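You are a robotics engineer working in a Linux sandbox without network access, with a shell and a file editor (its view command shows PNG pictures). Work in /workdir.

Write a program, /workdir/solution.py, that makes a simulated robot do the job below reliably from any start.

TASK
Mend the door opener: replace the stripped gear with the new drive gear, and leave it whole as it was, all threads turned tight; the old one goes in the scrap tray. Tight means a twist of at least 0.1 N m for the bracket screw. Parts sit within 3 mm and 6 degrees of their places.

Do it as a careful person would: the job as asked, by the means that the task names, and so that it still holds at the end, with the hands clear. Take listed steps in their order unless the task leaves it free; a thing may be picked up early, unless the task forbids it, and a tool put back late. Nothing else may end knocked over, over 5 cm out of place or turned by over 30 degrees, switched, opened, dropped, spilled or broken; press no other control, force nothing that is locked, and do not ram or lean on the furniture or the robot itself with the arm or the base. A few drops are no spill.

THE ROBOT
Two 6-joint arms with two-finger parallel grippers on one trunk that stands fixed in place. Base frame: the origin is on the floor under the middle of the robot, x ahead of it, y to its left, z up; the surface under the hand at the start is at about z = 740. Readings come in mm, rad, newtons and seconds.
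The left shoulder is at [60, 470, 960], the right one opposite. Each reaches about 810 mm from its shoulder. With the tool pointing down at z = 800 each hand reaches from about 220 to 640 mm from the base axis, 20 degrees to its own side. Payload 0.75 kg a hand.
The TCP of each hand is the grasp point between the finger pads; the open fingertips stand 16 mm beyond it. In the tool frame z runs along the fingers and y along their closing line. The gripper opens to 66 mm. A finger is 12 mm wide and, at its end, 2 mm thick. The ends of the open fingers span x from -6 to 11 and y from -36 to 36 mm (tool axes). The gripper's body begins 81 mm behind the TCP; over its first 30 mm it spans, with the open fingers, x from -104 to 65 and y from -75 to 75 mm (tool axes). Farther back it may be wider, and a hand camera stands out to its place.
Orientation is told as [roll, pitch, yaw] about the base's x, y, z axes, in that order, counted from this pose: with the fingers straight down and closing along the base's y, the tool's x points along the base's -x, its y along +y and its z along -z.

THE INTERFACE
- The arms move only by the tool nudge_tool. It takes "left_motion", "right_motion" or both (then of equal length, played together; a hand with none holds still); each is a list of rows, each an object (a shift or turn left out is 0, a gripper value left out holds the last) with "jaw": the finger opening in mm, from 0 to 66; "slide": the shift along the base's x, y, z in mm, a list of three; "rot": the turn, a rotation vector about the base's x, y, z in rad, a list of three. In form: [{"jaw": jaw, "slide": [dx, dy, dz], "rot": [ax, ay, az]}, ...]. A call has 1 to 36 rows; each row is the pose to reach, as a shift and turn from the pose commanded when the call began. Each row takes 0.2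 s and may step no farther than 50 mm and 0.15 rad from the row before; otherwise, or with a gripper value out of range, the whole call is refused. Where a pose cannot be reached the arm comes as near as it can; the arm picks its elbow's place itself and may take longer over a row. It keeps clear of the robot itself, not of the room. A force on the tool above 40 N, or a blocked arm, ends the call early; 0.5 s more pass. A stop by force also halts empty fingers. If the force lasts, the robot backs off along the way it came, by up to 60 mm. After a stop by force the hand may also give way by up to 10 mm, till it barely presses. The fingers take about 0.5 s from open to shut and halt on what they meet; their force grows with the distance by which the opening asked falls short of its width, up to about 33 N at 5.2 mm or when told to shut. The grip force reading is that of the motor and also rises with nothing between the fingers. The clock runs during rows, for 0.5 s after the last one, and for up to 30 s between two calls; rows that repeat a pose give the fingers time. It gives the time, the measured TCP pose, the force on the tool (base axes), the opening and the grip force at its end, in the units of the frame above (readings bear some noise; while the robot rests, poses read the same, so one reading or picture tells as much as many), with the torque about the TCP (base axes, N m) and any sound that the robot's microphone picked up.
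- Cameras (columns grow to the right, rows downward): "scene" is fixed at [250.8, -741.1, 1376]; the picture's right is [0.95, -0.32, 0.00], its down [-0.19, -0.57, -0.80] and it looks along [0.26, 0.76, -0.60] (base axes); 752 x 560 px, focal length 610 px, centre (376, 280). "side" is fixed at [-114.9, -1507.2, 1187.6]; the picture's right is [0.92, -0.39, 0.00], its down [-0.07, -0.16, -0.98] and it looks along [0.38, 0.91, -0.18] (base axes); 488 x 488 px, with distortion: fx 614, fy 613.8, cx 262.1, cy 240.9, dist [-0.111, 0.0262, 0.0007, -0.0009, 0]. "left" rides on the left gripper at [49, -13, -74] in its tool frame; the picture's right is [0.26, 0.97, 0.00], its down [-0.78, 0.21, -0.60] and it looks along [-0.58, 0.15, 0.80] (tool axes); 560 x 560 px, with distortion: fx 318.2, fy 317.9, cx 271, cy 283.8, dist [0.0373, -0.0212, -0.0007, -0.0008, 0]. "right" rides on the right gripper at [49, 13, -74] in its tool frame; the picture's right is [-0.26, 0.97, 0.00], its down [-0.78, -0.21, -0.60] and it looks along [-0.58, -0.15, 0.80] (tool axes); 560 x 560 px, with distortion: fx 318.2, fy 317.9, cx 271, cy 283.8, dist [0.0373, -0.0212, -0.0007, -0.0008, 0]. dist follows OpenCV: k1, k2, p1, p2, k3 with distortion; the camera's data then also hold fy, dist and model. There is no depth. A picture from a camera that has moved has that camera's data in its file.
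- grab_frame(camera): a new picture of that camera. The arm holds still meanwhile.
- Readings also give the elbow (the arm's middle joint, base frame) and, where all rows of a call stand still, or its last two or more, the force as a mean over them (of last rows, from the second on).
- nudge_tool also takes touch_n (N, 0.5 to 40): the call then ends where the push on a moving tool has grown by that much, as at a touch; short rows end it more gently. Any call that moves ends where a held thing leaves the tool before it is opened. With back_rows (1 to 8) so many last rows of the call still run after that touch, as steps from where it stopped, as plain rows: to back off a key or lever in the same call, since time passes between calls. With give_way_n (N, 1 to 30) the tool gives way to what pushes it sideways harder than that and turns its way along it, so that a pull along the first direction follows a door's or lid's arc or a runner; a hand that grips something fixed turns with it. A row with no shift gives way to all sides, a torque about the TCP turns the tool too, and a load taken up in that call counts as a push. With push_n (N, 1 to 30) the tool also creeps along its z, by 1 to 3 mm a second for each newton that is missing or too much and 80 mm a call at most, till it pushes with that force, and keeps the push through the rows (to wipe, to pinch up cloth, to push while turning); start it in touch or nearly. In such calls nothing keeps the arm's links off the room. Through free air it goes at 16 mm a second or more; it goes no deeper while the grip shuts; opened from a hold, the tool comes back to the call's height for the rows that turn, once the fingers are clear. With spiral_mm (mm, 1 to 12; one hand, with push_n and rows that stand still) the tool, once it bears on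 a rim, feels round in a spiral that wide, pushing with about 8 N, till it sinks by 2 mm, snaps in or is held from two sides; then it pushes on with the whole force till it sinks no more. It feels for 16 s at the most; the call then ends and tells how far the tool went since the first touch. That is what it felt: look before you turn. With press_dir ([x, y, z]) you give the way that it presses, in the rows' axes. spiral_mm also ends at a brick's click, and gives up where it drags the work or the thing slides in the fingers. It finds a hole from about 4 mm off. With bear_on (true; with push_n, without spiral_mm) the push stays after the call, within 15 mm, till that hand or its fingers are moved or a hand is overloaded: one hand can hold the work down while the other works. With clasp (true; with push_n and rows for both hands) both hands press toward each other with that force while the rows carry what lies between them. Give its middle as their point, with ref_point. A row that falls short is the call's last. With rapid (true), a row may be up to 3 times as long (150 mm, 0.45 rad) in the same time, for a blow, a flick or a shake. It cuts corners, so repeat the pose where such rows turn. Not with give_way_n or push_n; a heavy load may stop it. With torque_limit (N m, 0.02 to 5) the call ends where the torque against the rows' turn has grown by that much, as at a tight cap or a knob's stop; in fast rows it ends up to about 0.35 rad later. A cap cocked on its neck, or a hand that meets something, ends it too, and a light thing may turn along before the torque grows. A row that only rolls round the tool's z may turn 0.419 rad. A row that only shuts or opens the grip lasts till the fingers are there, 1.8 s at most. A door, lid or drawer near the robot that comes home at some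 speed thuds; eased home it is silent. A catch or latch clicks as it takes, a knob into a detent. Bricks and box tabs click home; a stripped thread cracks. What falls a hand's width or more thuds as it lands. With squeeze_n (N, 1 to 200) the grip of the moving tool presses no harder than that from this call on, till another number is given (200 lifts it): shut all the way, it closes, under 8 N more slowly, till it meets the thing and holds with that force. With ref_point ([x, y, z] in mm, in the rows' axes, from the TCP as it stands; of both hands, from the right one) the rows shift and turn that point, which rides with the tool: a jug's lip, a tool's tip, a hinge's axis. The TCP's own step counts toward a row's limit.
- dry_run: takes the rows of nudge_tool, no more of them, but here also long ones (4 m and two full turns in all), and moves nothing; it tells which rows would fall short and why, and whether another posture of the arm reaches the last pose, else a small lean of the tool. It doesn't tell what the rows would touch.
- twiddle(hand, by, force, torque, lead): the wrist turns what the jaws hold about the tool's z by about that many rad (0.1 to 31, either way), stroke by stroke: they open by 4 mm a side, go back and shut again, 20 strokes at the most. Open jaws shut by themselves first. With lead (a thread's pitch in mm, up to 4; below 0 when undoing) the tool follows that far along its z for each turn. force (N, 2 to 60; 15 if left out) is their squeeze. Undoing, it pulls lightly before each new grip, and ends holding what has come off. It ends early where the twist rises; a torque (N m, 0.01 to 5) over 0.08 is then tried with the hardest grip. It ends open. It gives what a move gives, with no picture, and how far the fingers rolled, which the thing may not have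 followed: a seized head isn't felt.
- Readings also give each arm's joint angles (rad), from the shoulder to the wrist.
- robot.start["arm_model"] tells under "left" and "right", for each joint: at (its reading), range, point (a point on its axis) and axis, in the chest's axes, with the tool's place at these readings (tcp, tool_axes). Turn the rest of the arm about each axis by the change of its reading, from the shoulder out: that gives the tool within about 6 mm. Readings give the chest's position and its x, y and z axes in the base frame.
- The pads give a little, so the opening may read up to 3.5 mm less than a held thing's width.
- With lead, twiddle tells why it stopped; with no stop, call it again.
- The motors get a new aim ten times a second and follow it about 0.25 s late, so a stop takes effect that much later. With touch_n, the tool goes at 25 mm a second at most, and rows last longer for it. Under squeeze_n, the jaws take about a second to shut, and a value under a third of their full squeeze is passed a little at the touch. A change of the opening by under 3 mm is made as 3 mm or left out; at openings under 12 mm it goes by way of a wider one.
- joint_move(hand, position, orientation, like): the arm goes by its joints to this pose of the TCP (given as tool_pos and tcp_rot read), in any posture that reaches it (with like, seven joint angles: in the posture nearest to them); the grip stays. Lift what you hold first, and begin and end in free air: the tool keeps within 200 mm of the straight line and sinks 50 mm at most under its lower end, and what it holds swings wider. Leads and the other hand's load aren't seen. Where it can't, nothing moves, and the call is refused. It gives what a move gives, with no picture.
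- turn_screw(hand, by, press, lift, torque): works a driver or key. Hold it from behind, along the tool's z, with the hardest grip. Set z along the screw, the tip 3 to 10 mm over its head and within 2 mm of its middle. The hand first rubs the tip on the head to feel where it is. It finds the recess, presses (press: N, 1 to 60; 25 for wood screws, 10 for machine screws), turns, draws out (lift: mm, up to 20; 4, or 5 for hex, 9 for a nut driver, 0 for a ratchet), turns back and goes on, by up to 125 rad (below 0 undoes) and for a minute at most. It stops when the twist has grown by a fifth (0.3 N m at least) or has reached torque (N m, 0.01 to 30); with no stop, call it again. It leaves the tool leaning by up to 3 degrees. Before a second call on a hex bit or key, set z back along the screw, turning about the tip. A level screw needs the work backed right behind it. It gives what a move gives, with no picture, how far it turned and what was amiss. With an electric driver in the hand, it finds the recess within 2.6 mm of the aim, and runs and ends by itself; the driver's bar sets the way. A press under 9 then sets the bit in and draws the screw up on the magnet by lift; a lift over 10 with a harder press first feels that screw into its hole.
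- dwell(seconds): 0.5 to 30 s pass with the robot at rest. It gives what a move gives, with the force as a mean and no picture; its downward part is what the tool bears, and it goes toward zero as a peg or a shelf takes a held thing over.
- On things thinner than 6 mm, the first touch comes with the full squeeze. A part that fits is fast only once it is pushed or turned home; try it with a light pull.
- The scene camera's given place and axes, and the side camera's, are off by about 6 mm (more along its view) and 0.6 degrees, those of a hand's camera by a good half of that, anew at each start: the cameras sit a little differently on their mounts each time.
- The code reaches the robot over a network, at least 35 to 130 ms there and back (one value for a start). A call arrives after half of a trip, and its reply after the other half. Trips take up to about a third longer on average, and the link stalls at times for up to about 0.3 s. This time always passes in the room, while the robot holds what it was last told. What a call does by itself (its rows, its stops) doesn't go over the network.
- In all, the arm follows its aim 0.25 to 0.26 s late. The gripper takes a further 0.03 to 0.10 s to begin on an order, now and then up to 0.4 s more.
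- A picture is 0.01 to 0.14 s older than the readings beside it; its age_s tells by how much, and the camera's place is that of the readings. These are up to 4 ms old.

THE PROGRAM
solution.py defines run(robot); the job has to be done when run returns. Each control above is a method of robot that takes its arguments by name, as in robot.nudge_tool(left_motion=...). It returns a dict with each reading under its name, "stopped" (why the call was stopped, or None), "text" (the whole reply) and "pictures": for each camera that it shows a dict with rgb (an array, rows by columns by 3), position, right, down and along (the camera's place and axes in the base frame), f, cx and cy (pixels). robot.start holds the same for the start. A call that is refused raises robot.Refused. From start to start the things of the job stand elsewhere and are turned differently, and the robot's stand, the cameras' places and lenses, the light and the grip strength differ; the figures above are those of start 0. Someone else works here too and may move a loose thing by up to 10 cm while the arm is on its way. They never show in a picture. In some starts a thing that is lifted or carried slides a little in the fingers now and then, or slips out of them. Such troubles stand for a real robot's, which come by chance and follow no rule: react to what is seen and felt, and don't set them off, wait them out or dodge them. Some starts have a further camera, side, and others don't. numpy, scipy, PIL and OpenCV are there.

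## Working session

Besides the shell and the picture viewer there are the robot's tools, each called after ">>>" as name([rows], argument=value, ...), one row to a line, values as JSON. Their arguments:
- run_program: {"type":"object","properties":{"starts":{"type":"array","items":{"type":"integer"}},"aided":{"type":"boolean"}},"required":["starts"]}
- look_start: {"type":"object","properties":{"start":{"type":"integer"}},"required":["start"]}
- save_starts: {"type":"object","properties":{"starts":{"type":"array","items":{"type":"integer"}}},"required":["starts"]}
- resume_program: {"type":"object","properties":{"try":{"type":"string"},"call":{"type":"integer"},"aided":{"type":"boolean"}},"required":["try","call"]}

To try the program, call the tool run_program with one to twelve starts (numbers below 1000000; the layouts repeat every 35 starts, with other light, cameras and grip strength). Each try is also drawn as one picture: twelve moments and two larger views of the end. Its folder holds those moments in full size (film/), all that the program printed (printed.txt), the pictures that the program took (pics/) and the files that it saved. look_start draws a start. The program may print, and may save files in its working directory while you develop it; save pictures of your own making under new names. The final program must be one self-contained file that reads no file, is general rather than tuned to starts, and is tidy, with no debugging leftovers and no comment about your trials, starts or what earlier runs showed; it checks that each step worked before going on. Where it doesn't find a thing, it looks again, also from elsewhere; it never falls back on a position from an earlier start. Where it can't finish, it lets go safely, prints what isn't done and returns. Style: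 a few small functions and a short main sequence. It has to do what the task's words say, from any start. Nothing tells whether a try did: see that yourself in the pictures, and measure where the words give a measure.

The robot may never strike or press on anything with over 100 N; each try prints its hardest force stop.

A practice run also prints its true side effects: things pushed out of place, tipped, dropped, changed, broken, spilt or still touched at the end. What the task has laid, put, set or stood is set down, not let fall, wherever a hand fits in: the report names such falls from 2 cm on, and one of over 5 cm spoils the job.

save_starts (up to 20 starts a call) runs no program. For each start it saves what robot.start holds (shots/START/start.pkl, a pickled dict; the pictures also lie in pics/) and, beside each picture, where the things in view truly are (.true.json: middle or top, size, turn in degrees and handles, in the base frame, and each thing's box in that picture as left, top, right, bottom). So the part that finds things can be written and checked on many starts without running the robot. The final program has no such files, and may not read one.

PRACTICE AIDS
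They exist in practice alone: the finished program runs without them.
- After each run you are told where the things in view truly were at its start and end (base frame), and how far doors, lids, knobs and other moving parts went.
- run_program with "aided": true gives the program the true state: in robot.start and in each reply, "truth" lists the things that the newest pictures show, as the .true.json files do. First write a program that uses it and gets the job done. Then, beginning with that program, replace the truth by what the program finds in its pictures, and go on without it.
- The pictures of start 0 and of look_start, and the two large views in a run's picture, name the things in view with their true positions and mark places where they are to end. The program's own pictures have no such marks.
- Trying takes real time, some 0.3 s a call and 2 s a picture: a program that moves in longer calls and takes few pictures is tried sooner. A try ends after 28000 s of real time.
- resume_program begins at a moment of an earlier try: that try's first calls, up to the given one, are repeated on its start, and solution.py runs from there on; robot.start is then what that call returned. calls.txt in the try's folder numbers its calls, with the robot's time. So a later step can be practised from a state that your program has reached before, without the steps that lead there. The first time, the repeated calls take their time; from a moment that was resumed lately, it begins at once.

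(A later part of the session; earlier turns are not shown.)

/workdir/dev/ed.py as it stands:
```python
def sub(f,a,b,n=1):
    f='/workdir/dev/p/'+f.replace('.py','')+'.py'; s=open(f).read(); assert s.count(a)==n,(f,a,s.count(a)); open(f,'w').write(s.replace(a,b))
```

```bash
cd /workdir/dev; cat p/g_screws.py; cat p/g_tipped.py; cat p/d_bench.py
```

```text
# ---------------------------------------------------------------- turning a screw by hand

RISE, PITCH, STROKE = 6, 1, 2.8
LEAD = PITCH * STROKE / np.pi


def leaning(arm, p, angle):
    """The pose with the fingertips at p and the wrist at that angle, leaning outward no more than the reach needs."""
    poses = [pose(p, pointing(heading(p - arm.shoulder), tilt)) for tilt in np.arange(0, .3, .01)]
    T = next((T for T in poses if norm(arm.stretch(T @ pose(-UP * TIPS))) < 584), poses[-1])
    return T @ level((0, 0, 0), angle) @ pose(-TIPS)


def visit(bench, name):
    """Bring the nearer hand over a screw. Gives that arm, and the place of the head when it is seated."""
    seated = apply(bench.opener.T, SCREWS[name])
    arm = bench.nearest(pose(seated))
    arm.jaw(30, 1)
    arm.travel(leaning(arm, seated + UP * 25, 0))
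    arm.view()
    return arm, seated


def head_height(arm, seated):
    """How far a screw's head stands over its seat, as seen from two sides; None if it is not upright in its hole."""
    arm.jaw(30, 1)
    arm.go(leaning(arm, seated + UP * 25, arm.wrist()), free=False)
    for angles in ((-1.3, 1.3), (.8, -.8), (-1.7, .3)):
        T, doubt, seen = pose(seated + UP * RISE / 2), spread(1, 1, 4, .01, .01, .01), 0
        for angle in angles:
            arm.roll(angle - arm.wrist())
            view = arm.view()
            T, good, doubt = fit(view, HEAD, T, T[:3, 3], doubt + spread(.4, .4, .2, 0, 0, 0), reaches=(8, 5, 3, 2, 2))
            seen += view.located * good
            say('  head', T[:3, 3] - seated, good, view.located); tell(arm.bench, 'bracket screw')  #D
        if seen > 1.4:
            return T[2, 3] - seated[2]


def pinch_head(arm, p, angle, squeeze):
    """Pinch a head with the fingertips at p and the wrist at that angle."""
    arm.jaw(21, 1)
    arm.go(leaning(arm, p + UP * 16, arm.wrist()), free=False)
    arm.roll(angle - arm.wrist())
    arm.go(leaning(arm, p + UP * 8, arm.wrist()), free=False)
    for _ in range(3):
        arm.land(TIPS, p, 4.5, 2, .8)
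        if apply(arm.true(), TIPS)[2] < p[2] + 1.8:
            break
    arm.jaw(0, 3, squeeze_n=squeeze)


def stroke(arm, p, way, squeeze, legs):
    """Pinch a head and roll it, inward if way is 1. Tells whether the fingers stayed on it and round its middle."""
    pinch_head(arm, p, -way * STROKE, squeeze)
    a = apply(arm.true(), TIPS) - p  #D
    for leg in range(legs):
        arm.roll((way * STROKE - arm.wrist()) / (legs - leg), 0 if leg else 3)
        say('  stroke', a, apply(arm.true(), TIPS) - p, arm.get('ft_force'), arm.get('finger_gap'))  #D
        if arm.get('finger_gap') < 8 or norm((apply(arm.true(), TIPS) - p)[:2]) > 5.3:
            arm.jaw(21)
            arm.go(raised(arm.true(), 12), free=False)
            return False
    return True


def spin(bench, name, way):
    """Run a screw in to its seat (way 1) or out of its thread (way -1) with the fingers.

    The head's height and the strokes so far tell how many are left; one more is added to be sure.
    """
    (arm, seated), height, gone, finished = visit(bench, name), 0, 0, False
    for _ in range(10):
        before, height = height, head_height(arm, seated)
        if height is None and way < 0:
            return
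        if height is None:
            attempt(bench, stand_screw, name)
            raise Missed(f'the {name} screw was not upright in its hole')
        left = max(height if way > 0 else RISE - min(height + .6, gone), 0)
        if finished and left < (1.2 if abs(height - before) > .5 else 2.6):
            return
        strokes = 4 if left > 4.5 else int(left / LEAD) + 2
        styles = [(9, 4) if way > 0 and left - k * LEAD < 1.5 else (200, 1) if way < 0 and height < 2 else (14, 1)
                  for k in range(strokes)]
        held = next((k for k, style in enumerate(styles) if not stroke(arm, seated - UP, way, *style)), strokes)
        gone, finished = gone + held * LEAD, left <= 4.5 and (held == strokes or way > 0)
    raise Failed(f'the {name} screw does not turn')
# ---------------------------------------------------------------- a screw that has fallen over
# A screw's frame has its origin at the tip, and z toward the head.

NIP, NECK, STEEPEST = np.array([3.8, 0, 13]), UP * 15.7, .7


def tipped(p, yaw, slope, length=0):
    """The pose of a screw that leans toward the heading yaw, with p that far up its axis."""
    return level(p, yaw) @ pose(R=turn([0, slope, 0])) @ pose(-UP * length)


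def fit_screw(view, T):
    """The pose near T that fits a screw on the bracket best, and how well."""
    eye, axes = apply(inv(T), view.T[:3, 3]), np.kron(np.eye(2), turn(UP * heading(T[:, 2])))
    head = ring(5.4, 18, -BLUE, 4.5, 20) if eye[2] > NECK[2] else ring(5.4, 13.5, -BLUE, -4.5, 20)
    sides = [line((0, s * r, low), (0, s * r, high), (0, s, 0), -BLUE, step=1.2)
             for s in (-1, 1) for r, low, high in ((3, 1, 12), (5.4, 13.5, 18))]
    T, good, _ = fit(view.coarser(T[:3, 3], .6), np.vstack([head, *sides]), T @ level((0, 0, 0), heading(eye)),
                     apply(T, NECK), axes @ spread(3, 3, .5, .001, .04, .3) @ axes.T, reaches=(5, 4, 3, 2, 2))
    r, g, b, _ = view.colour(view.project(apply(T, turned((3.5, 17), (1, 17), (1, 11)))[None])).T
    return tipped(T[:3, 3], heading(T[:, 2]), lean(T)), good * (1 - blue(r, g, b).mean())


def glints(view, near, radius):
    """Poses, and their merits, of bright spots on the table that have the shape of a lying screw."""
    def shape(yaw):
        x, y = np.moveaxis(np.dstack(np.meshgrid(*2 * [np.arange(-14.75, 15, .5)])) @ turn(UP * yaw)[:2, :2], -1, 0)
        mask = np.float32((abs(x) < 9) & (abs(y) < np.where(x > 4.5, 5.5, 3)))
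        return cv2.resize(cv2.GaussianBlur(mask, (0, 0), 1.5), (15, 15), interpolation=cv2.INTER_AREA)

    light, yaws, cells = view.plan(TABLE + 4)[2], np.arange(24) * np.pi / 12, MAP[7:-7, 7:-7]
    bright = np.float32(np.clip(light / (cv2.medianBlur(np.uint8(light), 41) + 3.) - 1.05, 0, .4))
    scores = np.array([cv2.matchTemplate(bright, shape(yaw), cv2.TM_CCOEFF_NORMED) for yaw in yaws])
    best = scores.max(0) * (cv2.blur(bright, (5, 5))[7:-7, 7:-7] > .12) * (norm(cells - near[:2, 3], axis=2) < radius)
    return [(tipped([*cells[i, j], TABLE + 4], yaws[scores[:, i, j].argmax()], 1.36, 9), best[i, j])
            for i, j in np.argwhere((best == cv2.dilate(best, np.ones((9, 9)))) & (best > .7))]


def close_look(bench, p):
    arm = bench.nearest(pose(p))
    arm.jaw(50, 1)
    arm.travel(arm.within_reach(arm.over(pose(p, pointing(heading(p - arm.shoulder))), 50)))
    return arm.view()


def find_screw(bench, hole):
    """The pose of a screw that is in this hole or lies on the table, if there is one. Nothing is tried twice."""
    view, tried = close_look(bench, hole), bench.screw.tried
    T, good = best_fit(fit_screw(view, tipped(hole, yaw, slope, length)) for yaw in np.arange(12) * np.pi / 6
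                       for slope, length in ((0, 7), (.7, 4), (1.15, 1.5)))
    say('at hole', apply(T, NECK) - hole, np.degrees([heading(T[:, 2]), lean(T)]), good); tell(bench, 'bracket screw')  #D
    if good > .45:
        return T
    for view in bench.lookouts(bench.screw):
        for guess, good in glints(bench.past_opener(view), view.T, 220):
            if good > .8 and all(norm((guess - T)[:3, 3]) > 15 for T in tried):
                tried.append(guess)
                T, merit = best_fit(glints(close_look(bench, guess[:3, 3]), guess, 30))
                say('closer', guess[:3, 3], good, None if T is None else (apply(T, NECK), np.degrees(heading(T[:, 2]))), merit); tell(bench, 'bracket screw')  #D
                if merit > .8:
                    return T


def nip(side, angle):
    """The hand's pose in the frame of a screw whose head it pinches at that angle to the shank."""
    return pose(NECK, pointing(np.pi * (side < 0), side * angle)) @ pose(-NIP)


def take_screw(bench, T, hole):
    """Pinch the head so that the screw can be brought to the hole as nearly upright as may be."""
    screw, ways = bench.screw, []
    for arm, side, angle in itertools.product(bench.arms, (1, -1), lean(T) - np.arange(0, .5, .1)):
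        upright = nip(side, min(angle, STEEPEST))
        cost, end = stance(arm, screw, upright, level(hole), True)
        cost += stance(arm, screw, nip(side, angle), T, False)[0] + 120 * max(angle - STEEPEST, 0)
        ways.append((cost, arm, nip(side, angle), end @ upright))
    cost, arm, screw.grip, screw.hand = min(ways, key=first)
    say('screw trip', cost, arm.name, 'angle', np.degrees(lean(screw.grip)), 'tilts', np.degrees([lean(T @ screw.grip), lean(screw.hand)]), 'twists', arm.twist(T @ screw.grip), arm.twist(screw.hand))  #D
    if cost >= NEVER:
        raise Failed('a screw has fallen out of reach')
    arm.jaw(24, 1)
    arm.travel(raised(T @ screw.grip, 30))
    view = arm.view()
    T, good = best_fit([(T, .5), *(glints(view, T, 22) if T[2, 3] < TABLE + 9 else [fit_screw(view, T)])])
    say('screw', apply(T, NECK), np.degrees([heading(T[:, 2]), lean(T)]), good); tell(bench, 'bracket screw')  #D
    arm.go(raised(T @ screw.grip, 14))
    arm.land(NIP, apply(T, NECK), 7, 1, .8)
    arm.jaw(0, 3, squeeze_n=200)
    say('pinched', gap_to(T @ screw.grip, arm.true())[:3], np.degrees(gap_to(T @ screw.grip, arm.true())[3:]), arm.get('finger_gap'), arm.get('ft_force'))  #D
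    arm.load, screw.held = screw, inv(arm.true()) @ T
    screw.held[1, 3] = 0
    arm.go(raised(arm.true(), 25), 8, free=False)
    arm.check_grip()


def stand_screw(bench, name):
    """Pick up a fallen screw and feel its tip into the hole."""
    hole = apply(bench.opener.T, SCREWS[name]) - UP * 2
    if not bench.holder():
        T = find_screw(bench, hole)
        if T is None or lean(T) < .3:
            return
        take_screw(bench, T, hole)
    arm, tip = bench.holder(), bench.screw.held[:3, 3]
    hand = pose(hole - apply(bench.screw.hand, tip)) @ bench.screw.hand
    arm.travel(raised(hand, 16))
    arm.view()
    tell(bench, 'bracket screw')  #D
    arm.land(tip, hole, 3, 5)
    arm.view(of_load=True); tell(bench, 'bracket screw')  #D
    arm.seek(raised(hand, -8))
    arm.jaw(21)
    arm.load = None
    arm.go(raised(arm.true(), 25), free=False)
    arm.view(); tell(bench, 'bracket screw')  #D
# ---------------------------------------------------------------- the bench

PLATFORM = 180, 838


class Bench:
    """The robot, the things before it, and the bare table as far as it has been seen."""

    def __init__(self, robot):
        self.robot, self.now, self.things = robot, robot.start, make_things()
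        self.__dict__.update(self.things)
        self.old.twin, self.new.twin = self.new, self.old
        self.left, self.right = self.arms = Arm(self, 'left'), Arm(self, 'right')
        self.table, self.edge = np.zeros(MAP.shape[:2], bool), PLATFORM[0]
        self.working, self.heard = self.right, ''

    def call(self, name, **arguments):
        reply = getattr(self.robot, name)(**arguments)
        if 'left_tool_pos' in reply:
            self.now, self.heard = reply, f"{self.heard} {reply.get('heard', '')}".strip()
        return reply

    def picture(self, camera):
        self.call('dwell', seconds=.5)
        return self.call('grab_frame', camera=camera)['pictures'][camera]

    def distance(self, P, *ignored):
        """How far the points P are from the nearest thing, or from the robot's own platform."""
        least = norm(np.maximum(P[:, ::2] - PLATFORM, 0), axis=1)
        for thing in self.things.values():
            if thing.T is not None and thing not in ignored:
                p = ((P - thing.T[:3, 3]) @ thing.T[:3, :3])[:, None]
                low, high = np.hsplit(np.array(thing.boxes), 2)
                d = np.maximum(low - p, p - high)
                least = np.minimum(least, (norm(np.maximum(d, 0), axis=2) + np.minimum(d.max(2), 0)).min(1))
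        return least

    def nearest(self, T):
        return min(self.arms, key=lambda arm: norm(T[:3, 3] - arm.shoulder))

    def holder(self):
        return next((arm for arm in self.arms if arm.load), None)

    def on_shaft(self, T):
        return norm((T - self.opener.T)[:2, 3]) < 8 and T[2, 3] > TABLE + 25

    def under(self, T):
        """The loose thing that a part at T lies on, if any."""
        bases = [base for base in (self.tray, self.sprocket) if base.T is not None and not self.on_shaft(base.T)]
        return next((base for base in bases if norm((T - base.T)[:2, 3]) < 1), None)

    def seat(self, part):
        return raised(self.opener.T, part.seat)

    def landmarks(self):
        """The opener's outline: with the bracket while that is on, and its fittings while the screwdriver is out."""
        if any(arm.load is self.driver for arm in self.arms):
            return np.vstack([self.opener.edges, FITTINGS])
        if self.bracket.T is not None and self.on_shaft(self.bracket.T):
            return self.opener.edges
        return np.vstack([PLATE, POSTS])

    def scene(self):
        view = View(self.picture('scene'))  #D
        self.note(None, view)  #D
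        return view  #D
        return View(self.picture('scene'))

    def lookouts(self, thing):
        """Pictures from ever more places, those nearest to the thing's last place first.

        Each new search for a thing turns to the scene camera later, so that one picture cannot mislead it for good.
        """
        thing.searches += 1
        places = [(arm, pose((x, y * arm.side, 1050), pointing(0, tilt)))
                  for y in (260, 130, 400) for arm in self.arms[::-1] for x, tilt in ((270, 0), (350, .4))]
        if thing.T is not None:
            places.sort(key=lambda place: abs(place[1][1, 3] - thing.T[1, 3]))
        for count, (arm, T) in enumerate(places, 1):
            if count >= min(thing.searches, 4):
                yield self.scene()
            arm.travel(T)
            yield arm.view()

    def past_opener(self, view):
        """The view less all that the opener hides."""
        for box in self.opener.boxes if self.opener.T is not None else ():
            view = view.without(apply(self.opener.T, list(itertools.product(*zip(box[:3], box[3:])))))
        return view

    def search(self, thing, view, heights):
        """The best fit of a thing that stands at one of these heights over the table."""
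        self.map_table(view)
        tries = [(self.past_opener(view), TABLE), *((view, TABLE + z) for z in heights)]
        T, good, z = best_fit((*thing.search(seen, z), z) for seen, z in tries)
        say('find', thing.name, None if T is None else T[:3, 3], good)  #D
        return None if T is None else raised(flat(T), z - T[2, 3]), good

    def find(self, thing, views=(), heights=(0,)):
        """Find a thing in these views or else in new ones, with a closer look at whatever is much like it."""
        for group in itertools.chain([views], zip(self.lookouts(thing))):
            T, good = best_fit(self.search(thing, view, heights) for view in group)
            if .25 < good < thing.sure:
                arm, x, y = self.nearest(T), *T[:2, 3]
                arm.travel(arm.within_reach(pose((max(x - 40, 260), y, 1030), pointing(0))))
                T, good = self.search(thing, arm.view(), heights)
            if good >= thing.sure:
                thing.T = T
                return
        raise Failed(f'the {thing.name} was not found')

    def map_table(self, view):
        self.table |= cv2.morphologyEx(brown(*view.plan(TABLE)).astype(np.uint8), cv2.MORPH_CLOSE, np.ones((7, 7))) > 0


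def orient(bench, arm):
    """Fit an arm's model to the opener from high above it. Gives that view."""
    arm.doubt = arm.doubt + spread(*[.005] * 6, 2, 2, 2)
    for shift in ((-50, 0, 290), (-90, 40, 290), (-30, -40, 290), (-70, 0, 290)):
        arm.travel(arm.within_reach(pose(apply(bench.opener.T, shift) + [0, 30 * arm.side, 0], pointing(0))))
        view = arm.view()
        if view.located:
            return view
    raise Failed(f'the {arm.name} hand does not see the opener')


def front_edge(bench, arm):
    """The x at which the table ends toward the robot: a long, straight step from grey to brown, seen from above."""
    arm.travel(pose((300, 130 * arm.side, 1050), pointing(0, -.2)))
    r, _, b = arm.view().plan(TABLE)
    tint, x = (r - b) / (r + b + 1), MAP[0, :-8, 0]
    length = 2 * ((tint[:, 8:] - tint[:, :-8] > .14) & (r[:, :-8] > 0)).sum(0)
    say('edge', x[(length > 240) & (x < bench.opener.T[0, 3] - 90)].max(initial=0), length.max(), 'opener', bench.opener.T[0, 3])  #D
    return x[(length > 240) & (x < bench.opener.T[0, 3] - 90)].max(initial=PLATFORM[0])


def survey(bench):
    """Find all things, and fit each arm's model to the opener."""
    views = [View(bench.now['pictures']['scene'])]
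    for arm in bench.arms:
        arm.sync()
        arm.go(pose([*arm.true()[:2, 3], arm.home[2, 3]], pointing(0)), 35)
        for x, y, least in ((0, 0, .9), (80, 0, .85), (40, 70, .8), (40, -70, .7)):
            arm.go(pose((x, y, 0)) @ arm.home, 35)
            if arm.calibrate(least):
                break
        else:
            raise Failed(f'the {arm.name} camera does not see its fingers')
    views.append(bench.scene())
    bench.find(bench.opener, views)
    for part in (bench.cap, bench.sprocket, bench.bracket, bench.old):
        part.T = bench.seat(part)
    for arm in bench.arms:
        views.insert(0, orient(bench, arm))
    for view in views:
        bench.map_table(view)
    for thing in (bench.block, bench.tray, bench.new):
        bench.find(thing, views)
    bench.driver.T = bench.block.T @ HOLSTER
    bench.edge = front_edge(bench, bench.right)
```

```bash
cd /workdir/dev; cat p/h_driver.py; cat p/e_move.py; cat mp.py
```

```text
# ---------------------------------------------------------------- tightening with the screwdriver

HANDLE, SLEEVE, BIT, SLANT, SWEEP, TIGHT = 132, 189.3, 4.5, .43, .9, .27


def sight_driver(arm):
    """Look down on the block and note its place. Gives the screwdriver's axis if it stands there as expected."""
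    block, driver = arm.bench.block, arm.bench.driver
    was = block.T
    arm.travel(arm.within_reach(was @ HOLSTER @ pose((0, 25, 260), pointing(0))))
    view = arm.view()
    T, good = block.search(view, TABLE, block.T, 130)
    say('block', gap_to(block.T, T)[:3], good); tell(arm.bench, 'screw block', 'screwdriver')  #D
    if good > .5:
        block.T = flat(T)
    else:
        arm.bench.find(block)
    driver.T = block.T @ HOLSTER
    ends = [P[:3, 3] - driver.T[:3, 3] for P in view.patches(yellow, driver.T[2, 3] + 195, (34, 34))]
    axis = min(ends, key=norm, default=np.full(3, 99))
    say('driver', axis)  #D
    if good < .5 or norm((block.T - was)[:2, 3]) > 25 or norm(axis[:2]) > 18:
        raise Missed('the screwdriver was not seen standing in its block')
    return axis


def take_driver(bench):
    """Draw the screwdriver out of its block, with the hand tilted against it. Gives the arm."""
    arm, driver = bench.nearest(bench.driver.T), bench.driver
    arm.jaw(64, 1)
    axis, ahead = sight_driver(arm), heading(driver.T[:3, 3] - arm.shoulder)
    square = (heading(driver.T[:, 0]) - ahead + np.pi / 4) % (np.pi / 2) - np.pi / 4
    driver.T = pose(driver.T[:3, 3], turn(np.cross(UP, axis / norm(axis))) @ turn(UP * (ahead + square)))
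    grip = pose(UP * HANDLE, pointing(0, SLANT)) @ pose((-2, 0, 0))
    hand = driver.T @ grip
    arm.go(raised(hand, 115))
    arm.go(hand, 12)
    arm.settle(hand, 1.5)
    arm.jaw(0, 3, squeeze_n=200)
    say('pinched', gap_to(hand, arm.true())[:3], arm.get('finger_gap'), arm.get('ft_force'))  #D
    driver.grip, driver.held = grip, inv(raised(grip, (arm.true() - hand)[2, 3]))
    arm.load, driver.places, driver.T, driver.collar = driver, [driver.T], None, None
    arm.go(raised(hand, 85), 8, free=False)
    say('lifted', gap_to(hand, arm.true())[:3], arm.get('finger_gap'), arm.get('ft_force'))  #D
    arm.check_grip()
    return arm


def dark_tip(views, u, span=36):
    """The upper end of the narrow patch near the pixel u that is dark in all these views, if there is one."""
    x, y = np.maximum(u - span, 0).astype(int)
    light = np.max([view.rgb[y:y + 2 * span, x:x + 2 * span, :3].max(2) for view in views], 0)
    sharp, soft = (cv2.GaussianBlur(light, (0, 0), sigma) for sigma in (1, 3))
    around = cv2.morphologyEx(soft, cv2.MORPH_CLOSE, np.ones((21, 21)))
    at = np.unravel_index(np.argmin(soft / around), soft.shape)
    _, labels = cv2.connectedComponents((sharp < .7 * sharp[at] + .3 * around[at]).astype(np.uint8))
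    patch = np.argwhere(labels == labels[at])[:, ::-1]
    end = patch[patch[:, 1] < patch[0, 1] + 12]
    say('dark', end.mean(0) + (x, y), np.ptp(patch, axis=0), soft[at] / around[at])  #D
    if np.ptp(end[:, 0]) < 17 and end[0, 1] > max(at[0] - 12, 0) and soft[at] < .8 * around[at]:
        return end.mean(0) + (x, y)


def collar_length(view, T):
    """The yellow collar's length in the picture: it grows as the screwdriver slants in the fingers."""
    u = np.linspace(*view.project(apply(T, [UP * 60, UP * HANDLE])), 800)
    yellowness = view.colour(u + np.array([[[-3, 0]], [[0, 0]], [[3, 0]]])).sum(0) @ [.5, .5, -1, 0]
    rise = yellowness[12:] - yellowness[:-12]
    return norm(view.ray(u[rise.argmax()]) - view.ray(u[rise.argmin()]))


def slide_of(view, T):
    """How far the screwdriver has slid down from the pose T, by the end of its sleeve near the picture's border."""
    slides = np.arange(25, -25, -.25)
    u = view.project(apply(T, [[(-10, y, SLEEVE - slide) for slide in slides] for y in (-8.4, 8.4)]))
    r, g, b, _ = view.colour(u).mean(0).T
    slide = slides[np.argmax(np.where(u[..., 1].min(0) > len(view.rgb), slides <= 0, b < .3 * (r + g) - 8))]
    return slide if abs(slide) > 3 else 0


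def sight_tip(arm, views):
    """Note how the screwdriver sits in the fingers: roughly by its handle, then by its tip if that is in view."""
    driver, view, tool = arm.load, views[-1], arm.true()
    slide, collar = slide_of(view, tool @ driver.held), collar_length(view, tool @ driver.held)
    swing = 3.7 * (collar + .003 * slide - driver.collar) if driver.collar else 0
    driver.held, driver.collar = about(PINCH, [0, swing, 0]) @ driver.held @ pose(-UP * slide), collar
    say('collar', driver.collar, slide, driver.held[:3, 3])  #D
    now, eye = tool @ driver.held, view.T[:3, 3]
    pinch, bit = apply(tool, PINCH), apply(now, UP * BIT)
    u = dark_tip(views, view.project(bit))
    if u is None:
        return view.project(bit)[1] < 10
    axis = pinch - eye - view.ray(u) * ((bit - eye) @ now[:3, 2]) / (view.ray(u) @ now[:3, 2])
    driver.held = inv(tool) @ about(pinch, np.cross((pinch - bit) / norm(pinch - bit), axis / norm(axis))) @ now
    say('tip', driver.held[:3, 3], (arm.true() @ driver.held)[:3, 3]); tell(arm.bench, 'screwdriver')  #D
    return True


def hover(arm, T):
    """Hold the screwdriver at the pose T, having seen it against more than one background. Gives the last view."""
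    views = []
    for shift in (14, 0, -14, 0):
        arm.travel(arm.within_reach(T @ pose((abs(shift) / 2, shift, abs(shift))) @ inv(arm.load.held), 2))
        views.append(arm.view())
        if not shift and sight_tip(arm, views):
            return views[-1]
    raise Missed('the tip of the screwdriver was not seen')


def pinpoint(view, E, p):
    """Where the view shows the small round mark E that should lie at the point p, and how well."""
    T, good, _ = best_fit(fit(view, E, pose(p), p, spread(4, 4, .1, .01, .01, .01), guess, (5, 3, 2, 2))
                          for guess in sweep(view, E, pose(p), 15, 2, 2) + [pose(p)])
    say('pinpoint', T[:3, 3] - p, good)  #D
    return T[:3, 3], good


def driving(arm, head, angle, height):
    """The screwdriver's pose over a head, leaning outward no more than the arm's reach needs."""
    for tilt in np.arange(0, .33, .01):
        T = pose(head, pointing(heading(head - arm.shoulder), tilt) @ DOWN) @ level((0, 0, 0), angle)
        if norm(arm.stretch(T @ inv(arm.load.held))) < 592:
            break
    return T @ pose(UP * height)


def drive(arm, head):
    """Bear down on a head and swing the hand round the tip. Tells whether the screw came tight."""
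    driver, twists, trim = arm.load, [0], np.zeros(3)
    for angle in np.arange(SWEEP, -SWEEP - .4, -.11):
        trim[2] = max((arm.true() @ driver.held)[2, 3] - head[2], -4)
        T = driving(arm, head + trim, angle, 0)
        arm.go(T @ inv(driver.held), free=False, bear=.025 + .04 * max(twists[-1], 0))
        arm.check_grip()
        trim[:2] += .4 * (head - (arm.true() @ driver.held)[:3, 3])[:2]
        twists.append(arm.get('moment') @ T[:3, 2])
        say('  sweep', angle, (arm.true() @ driver.held)[:3, 3] - head, arm.get('ft_force') @ T[:3, :3], twists[-1], [t['yaw'] for t in DEV.get('truth', []) if t['name'] == 'bracket screw' and abs(t['centre'][1] - head[1]) < 30])  #D
        tight = min(twists[-2:]) > TIGHT or twists[-1] > 1.6 * TIGHT
        if tight or angle < -SWEEP and twists[-1] < TIGHT / 2:
            break
    for height in range(20, 70, 10):
        arm.go(raised(driving(arm, head, angle + .08, 0), height) @ inv(driver.held), 6, free=False)
        say('  out', (arm.true() @ driver.held)[:3, 3] - head)  #D
        if (arm.true() @ driver.held)[2, 3] > head[2] + 10:
            return tight
    raise Failed('the screwdriver is caught in a screw')


def tighten(bench, name):
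    """Tighten a screw with the screwdriver, which is gripped anew when it has turned in the fingers."""
    driver, place = bench.driver, apply(bench.opener.T, SCREWS[name])
    for shift in 3 * SHIFTS:
        if bench.holder() and abs(lean(driver.held) - SLANT) > .11:
            return_driver(bench)
        arm = bench.holder() or take_driver(bench)
        view = hover(arm, driving(arm, apply(bench.opener.T, SCREWS['right']), SWEEP, 22))
        if name != 'right':
            arm.travel(driving(arm, place, SWEEP, 22) @ inv(driver.held))
            view = arm.view()
        head, good = pinpoint(view, HEAD, place)
        head = (head if good > .6 else place) + shift
        say('lean', lean(driving(arm, head, SWEEP, 0)), lean(driving(arm, head, 0, 0)))  #D
        arm.go(driving(arm, head, SWEEP, 14) @ inv(driver.held))
        arm.land(driver.held[:3, 3], head, 4.5, 4)
        if drive(arm, head):
            return
    raise Failed(f'the {name} screw does not come tight')


def stand_driver(arm):
    """Lower the screwdriver into its hole and let go."""
    block, driver = arm.bench.block, arm.load
    yaw = heading(driver.places[0][:, 0])
    aside = pose((-30 - 6 * driver.misses, 18 + 2 * driver.misses, 0))
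    view = hover(arm, level(apply(block.T @ HOLSTER, UP * 92), yaw) @ aside)
    guesses = [block.T, *sweep(view, block.edges, block.T, 60)]
    T, good = best_fit(block.fit(view, guess, (5, 5, 2), (.01, .01)) for guess in guesses)
    say('block', gap_to(block.T, T)[:3], good)  #D
    hole, clear = pinpoint(view, HOLE, apply(flat(T) @ HOLSTER, UP * 65))
    if min(good / .2, clear / .5) < 1:
        raise Missed('the hole in the screwdriver block was not seen')
    block.T = flat(T)
    hand = level(hole - UP * 65, yaw) @ inv(driver.held)
    arm.go(raised(hand, 82))
    arm.land(driver.held[:3, 3], hole + SHIFTS[driver.misses % 6], 6, 8)
    arm.ease(hand, -1)
    arm.press(hand, 5)
    say('stood', gap_to(hand, arm.true())[:3], arm.get('ft_force'))  #D
    if not -10 < arm.true()[2, 3] - hand[2, 3] < 15:
        arm.go(raised(hand, 90), 8, free=False)
        raise Missed('the screwdriver does not go into its block')
    arm.jaw(60)
    arm.load, driver.T = None, hand @ driver.held
    arm.go(raised(arm.true(), 115), 15, free=False)


def return_driver(bench):
    if bench.holder():
        stand_driver(bench.holder())
    sight_driver(bench.working)
# ---------------------------------------------------------------- choosing a grip and a place

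NEVER = 1e4  # the cost of what cannot be done


def stance(arm, part, grip, T, any_yaw):
    """The cost of holding a part at T with this grip, and the part's pose at the best yaw."""
    bench, best = arm.bench, (NEVER, T)
    ahead = heading(T[:3, 3] - arm.shoulder) - heading(-grip[:, 0])
    lift = TABLE + 130 - T[2, 3] if bench.on_shaft(T) else 40
    for option in [spun(T, ahead + yaw) for yaw in sorted(np.arange(-5, 6) * .35, key=abs)] if any_yaw else [T]:
        hand = option @ grip
        cost = (max(50 * lean(hand), 150 * lean(hand) - 56) + 4 * arm.twist(hand) ** 2
                + .3 * max(norm(arm.stretch(hand)) - 565, 0) + 200 * max(.22 - arm.crook(hand), 0))
        if cost < best[0] and abs(arm.twist(hand)) < 2.3 and norm(arm.stretch(raised(hand, lift))) < arm.REACH:
            room = min(arm.room(hand, False), arm.room(raised(hand, lift), False))
            if not bench.on_shaft(T) and not part.round:
                room = min(room, bench.distance(apply(option, part.bulk - UP * 15), part, bench.sprocket).min() - 8)
            best = min(best, (cost + 2 * max(15 - room, 0) + 6 * max(3 - room, 0), option), key=first)
    return best


def holds(bench, part, goal=None):
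    """Ways to hold a part where it is, or at a goal: the cost, the arm, the grip and the part's pose."""
    if goal is None and part.T is None:
        return [(0, bench.holder(), part.grip, None)]
    pairs = [(bench.holder(), part.grip)] if part.T is None else itertools.product(bench.arms, part.grips())
    T, any_yaw = (part.T, part.round) if goal is None else (goal, part.round or not bench.on_shaft(goal))
    return [(cost, arm, grip, P) for arm, grip in pairs for cost, P in [stance(arm, part, grip, T, any_yaw)]]


def free_spot(bench, part, *trips):
    """The cost and pose of the best bare place for the part.

    Each further trip to that place names a part, its height there, and the holds at the trip's other end.
    """
    table = bench.table & (MAP[..., 0] > bench.edge)
    inside = 2 * cv2.distanceTransform(table.astype(np.uint8), cv2.DIST_L2, 3)[::6, ::6].ravel()
    P = np.c_[MAP[::6, ::6].reshape(-1, 2), np.full(len(inside), TABLE)]
    P = P[(inside > 42) & (bench.distance(P, part) > part.patch[0] / 2 + 20)]
    trips = [(thing, z, sorted(ways, key=first)) for thing, z, ways in [(part, 0, holds(bench, part)), *trips]]
    best = NEVER, None
    for p in sorted(P, key=lambda p: norm(p - bench.opener.T[:3, 3])):
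        away = p - bench.opener.T[:3, 3]
        cost = norm(away) / 12 + max(away[0], 0) / 6 + sum(ways[0][0] for _, _, ways in trips)
        for thing, z, ways in trips:
            extra = NEVER
            for there, arm, grip, _ in ways:
                if there < ways[0][0] + min(extra, best[0] - cost, 30):
                    extra = min(extra, there - ways[0][0] + stance(arm, thing, grip, level(p + UP * z), True)[0])
            cost += extra
        best = min(best, (cost, level(p)), key=first)
    say('free spot', part.name, best[0], None if best[1] is None else best[1][:3, 3])  #D
    return best


def choose(bench, part, goal):
    """The arm, the grip and the part's two poses for one trip to the goal, or to a stop on the way."""
    def cheapest(goal):
        ends = zip(holds(bench, part), holds(bench, part, goal))
        return min(((a[0] + b[0], *a[1:], b[3]) for a, b in ends), key=first)

    cost, *way = cheapest(goal)
    if part.T is None and (cost > 90 or part.askew or part.misses % 3 == 0):
        cost, *way = cheapest(resting_place(bench, part))
    elif part.round and part.T is not None and cost > 50:
        relay, stop = free_spot(bench, part, (part, 0, holds(bench, part, goal)))
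        if relay < min(cost - 10, NEVER) and norm((stop - part.T)[:3, 3]) > 30:
            cost, *way = cheapest(stop)
    say('choose', part.name, way[0].name, 'cost', cost, 'tilt', np.degrees(lean(way[1])), *[f'{T[:3, 3].round()} {way[0].twist(T @ way[1]):.2f} {way[0].clearance(T @ way[1], False):.0f}' for T in way[2:] if T is not None])  #D
    if cost >= NEVER:
        raise Failed(f'the {part.name} is out of reach')
    return way


def bare_place(bench, part, *riders):
    """A place on the table for a part and the riders that are to be laid on it."""
    _, place = free_spot(bench, part, *((rider, part.height, holds(bench, rider)) for rider in riders))
    if place is None:
        raise Failed(f'there is no room for the {part.name}')
    return place


def resting_place(bench, part, *riders):
    """Where a part waits. The bracket rides on the parked sprocket, so that its screws hang free."""
    if part is bench.bracket:
        return raised(bench.sprocket.T, bench.sprocket.height)
    return bare_place(bench, part, *riders)
"""mp.py [last=N] [from=RUN:START:STEP|cCALL] [x=extra] [final] [only=0,1,2] [drop=STEP,ROWMIN,ROWMAX,SEED,ZMIN]"""
import zlib,sys,pickle,base64,glob,re
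o=dict(a.split('=') if '=' in a else (a,1) for a in sys.argv[1:]); state=None
src='\n\n'.join(open(f).read().rstrip('\n')+'\n' for f in sorted(glob.glob('/workdir/dev/p/[a-y]_*.py')))
if 'final' in o:
    src=''.join(l for l in src.splitlines(True) if not l.rstrip().endswith('#D'))+'\n\n'+open('/workdir/dev/p/z_run.py').read()
else:
    if 'from' in o:
        r,st,k=o['from'].split(':'); d=glob.glob(f'/workdir/runs/{int(r):03d}_start{st}')[0]
        n,s=[(n,s) for n,s in pickle.load(open(d+'/states.pkl','rb')).items() if (n==int(k[1:]) if k[0]=='c' else pickle.loads(zlib.decompress(s))[0]==int(k))][0]
        state=base64.b64encode(s if k[0]!='c' and 'step' not in o else zlib.compress(pickle.dumps((int(o.get('step',-1)),*pickle.loads(zlib.decompress(s))[1:])))).decode(); print('resume',d.split('/')[-1],'call',n)
    if 'x' in o: src+='\n\n'+open(f"/workdir/dev/{o['x']}.py").read()
    src+=open('/workdir/dev/p/harness.py').read()+f"\nSTATE = {state!r}\nLAST = {o.get('last',99)}\nONLY = [{o.get('only','')}]\nDROP = [{o.get('drop','')}]\n"
open(o.get('out','/workdir/solution.py'),'w').write(src); compile(src,'s','exec')
```

```bash
cd /workdir/dev; cat > e50.py <<'EOF'
from ed import sub
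sub('b_things', "    grain, bridge, turns, phases, sure, shown, play = .1, 6, 2, (0,), .6, .5, .14\n",
 "    grain, bridge, turns, phases, sure, sure_seated, shown, play = .1, 6, 2, (0,), .6, .45, .5, .14\n")
sub('b_things', "grain=.4, bridge=30, play=.02, seat=72,", "grain=.4, bridge=30, sure_seated=.62, play=.02, seat=72,")
sub('f_carry', "view.located and good > .45 and", "view.located and good > part.sure_seated and")
EOF
cat ed.py; python3 e50.py; python3 mp.py final; python3 lint.py; awk 'length>120' ../solution.py; wc ../solution.py; grep -n "#D\|say(\|tell(" ../solution.py
```

```text
def sub(f,a,b,n=1):
    f='/workdir/dev/p/'+f.replace('.py','')+'.py'; s=open(f).read(); assert s.count(a)==n,(f,a,s.count(a)); open(f,'w').write(s.replace(a,b))
unused def run
nodoc turn
nodoc turn_of
nodoc pose
nodoc apply
nodoc moved
nodoc raised
nodoc heading
nodoc lean
nodoc level
nodoc flat
nodoc first
nodoc spread
red 176 unused ['b']
nodoc red
blue 180 unused ['g']
nodoc blue
nodoc cream
nodoc yellow
nodoc brown
nodoc white
nodoc steel
nodoc grey
nodoc line
nodoc ring
nodoc oblong
nodoc toothed
nodoc placed
nodoc best_fit
nodoc make_things
nodoc finger_outline
nodoc finger_bulk
nodoc spot_aslant
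nodoc let_go
set_down 1159 unused ['part']
nodoc set_down
nodoc close_look
take_screw 1374 unused ['good']
nodoc return_driver
nodoc park
nodoc scrap
nodoc refit
nodoc go_home
nodoc plan
nodoc run
nodoc __init__
nodoc project
nodoc ray
nodoc colour
nodoc shows
nodoc __init__
nodoc __init__
nodoc get
nodoc joints
nodoc wrist
nodoc reading
nodoc reading_at
nodoc joints_at
nodoc within_reach
nodoc room
nodoc follow
nodoc settle
nodoc travel_alone
nodoc jaw
nodoc holds
nodoc check_grip
nodoc rock
nodoc __init__
nodoc call
nodoc picture
nodoc nearest
nodoc holder
nodoc on_shaft
nodoc seat
nodoc scene
nodoc map_table
nodoc cheapest
nodoc fault
nodoc shape
nodoc lift
[(27, 'make_things'), (24, 'survey'), (23, 'stand_driver'), (22, 'take_screw'), (22, 'spin'), (22, 'free_spot'), (22, 'fit'), (21, 'go'), (19, 'take'), (19, 'land'), (18, 'tighten'), (18, 'take_driver')] 175
 1708 10663 78595 ../solution.py
```

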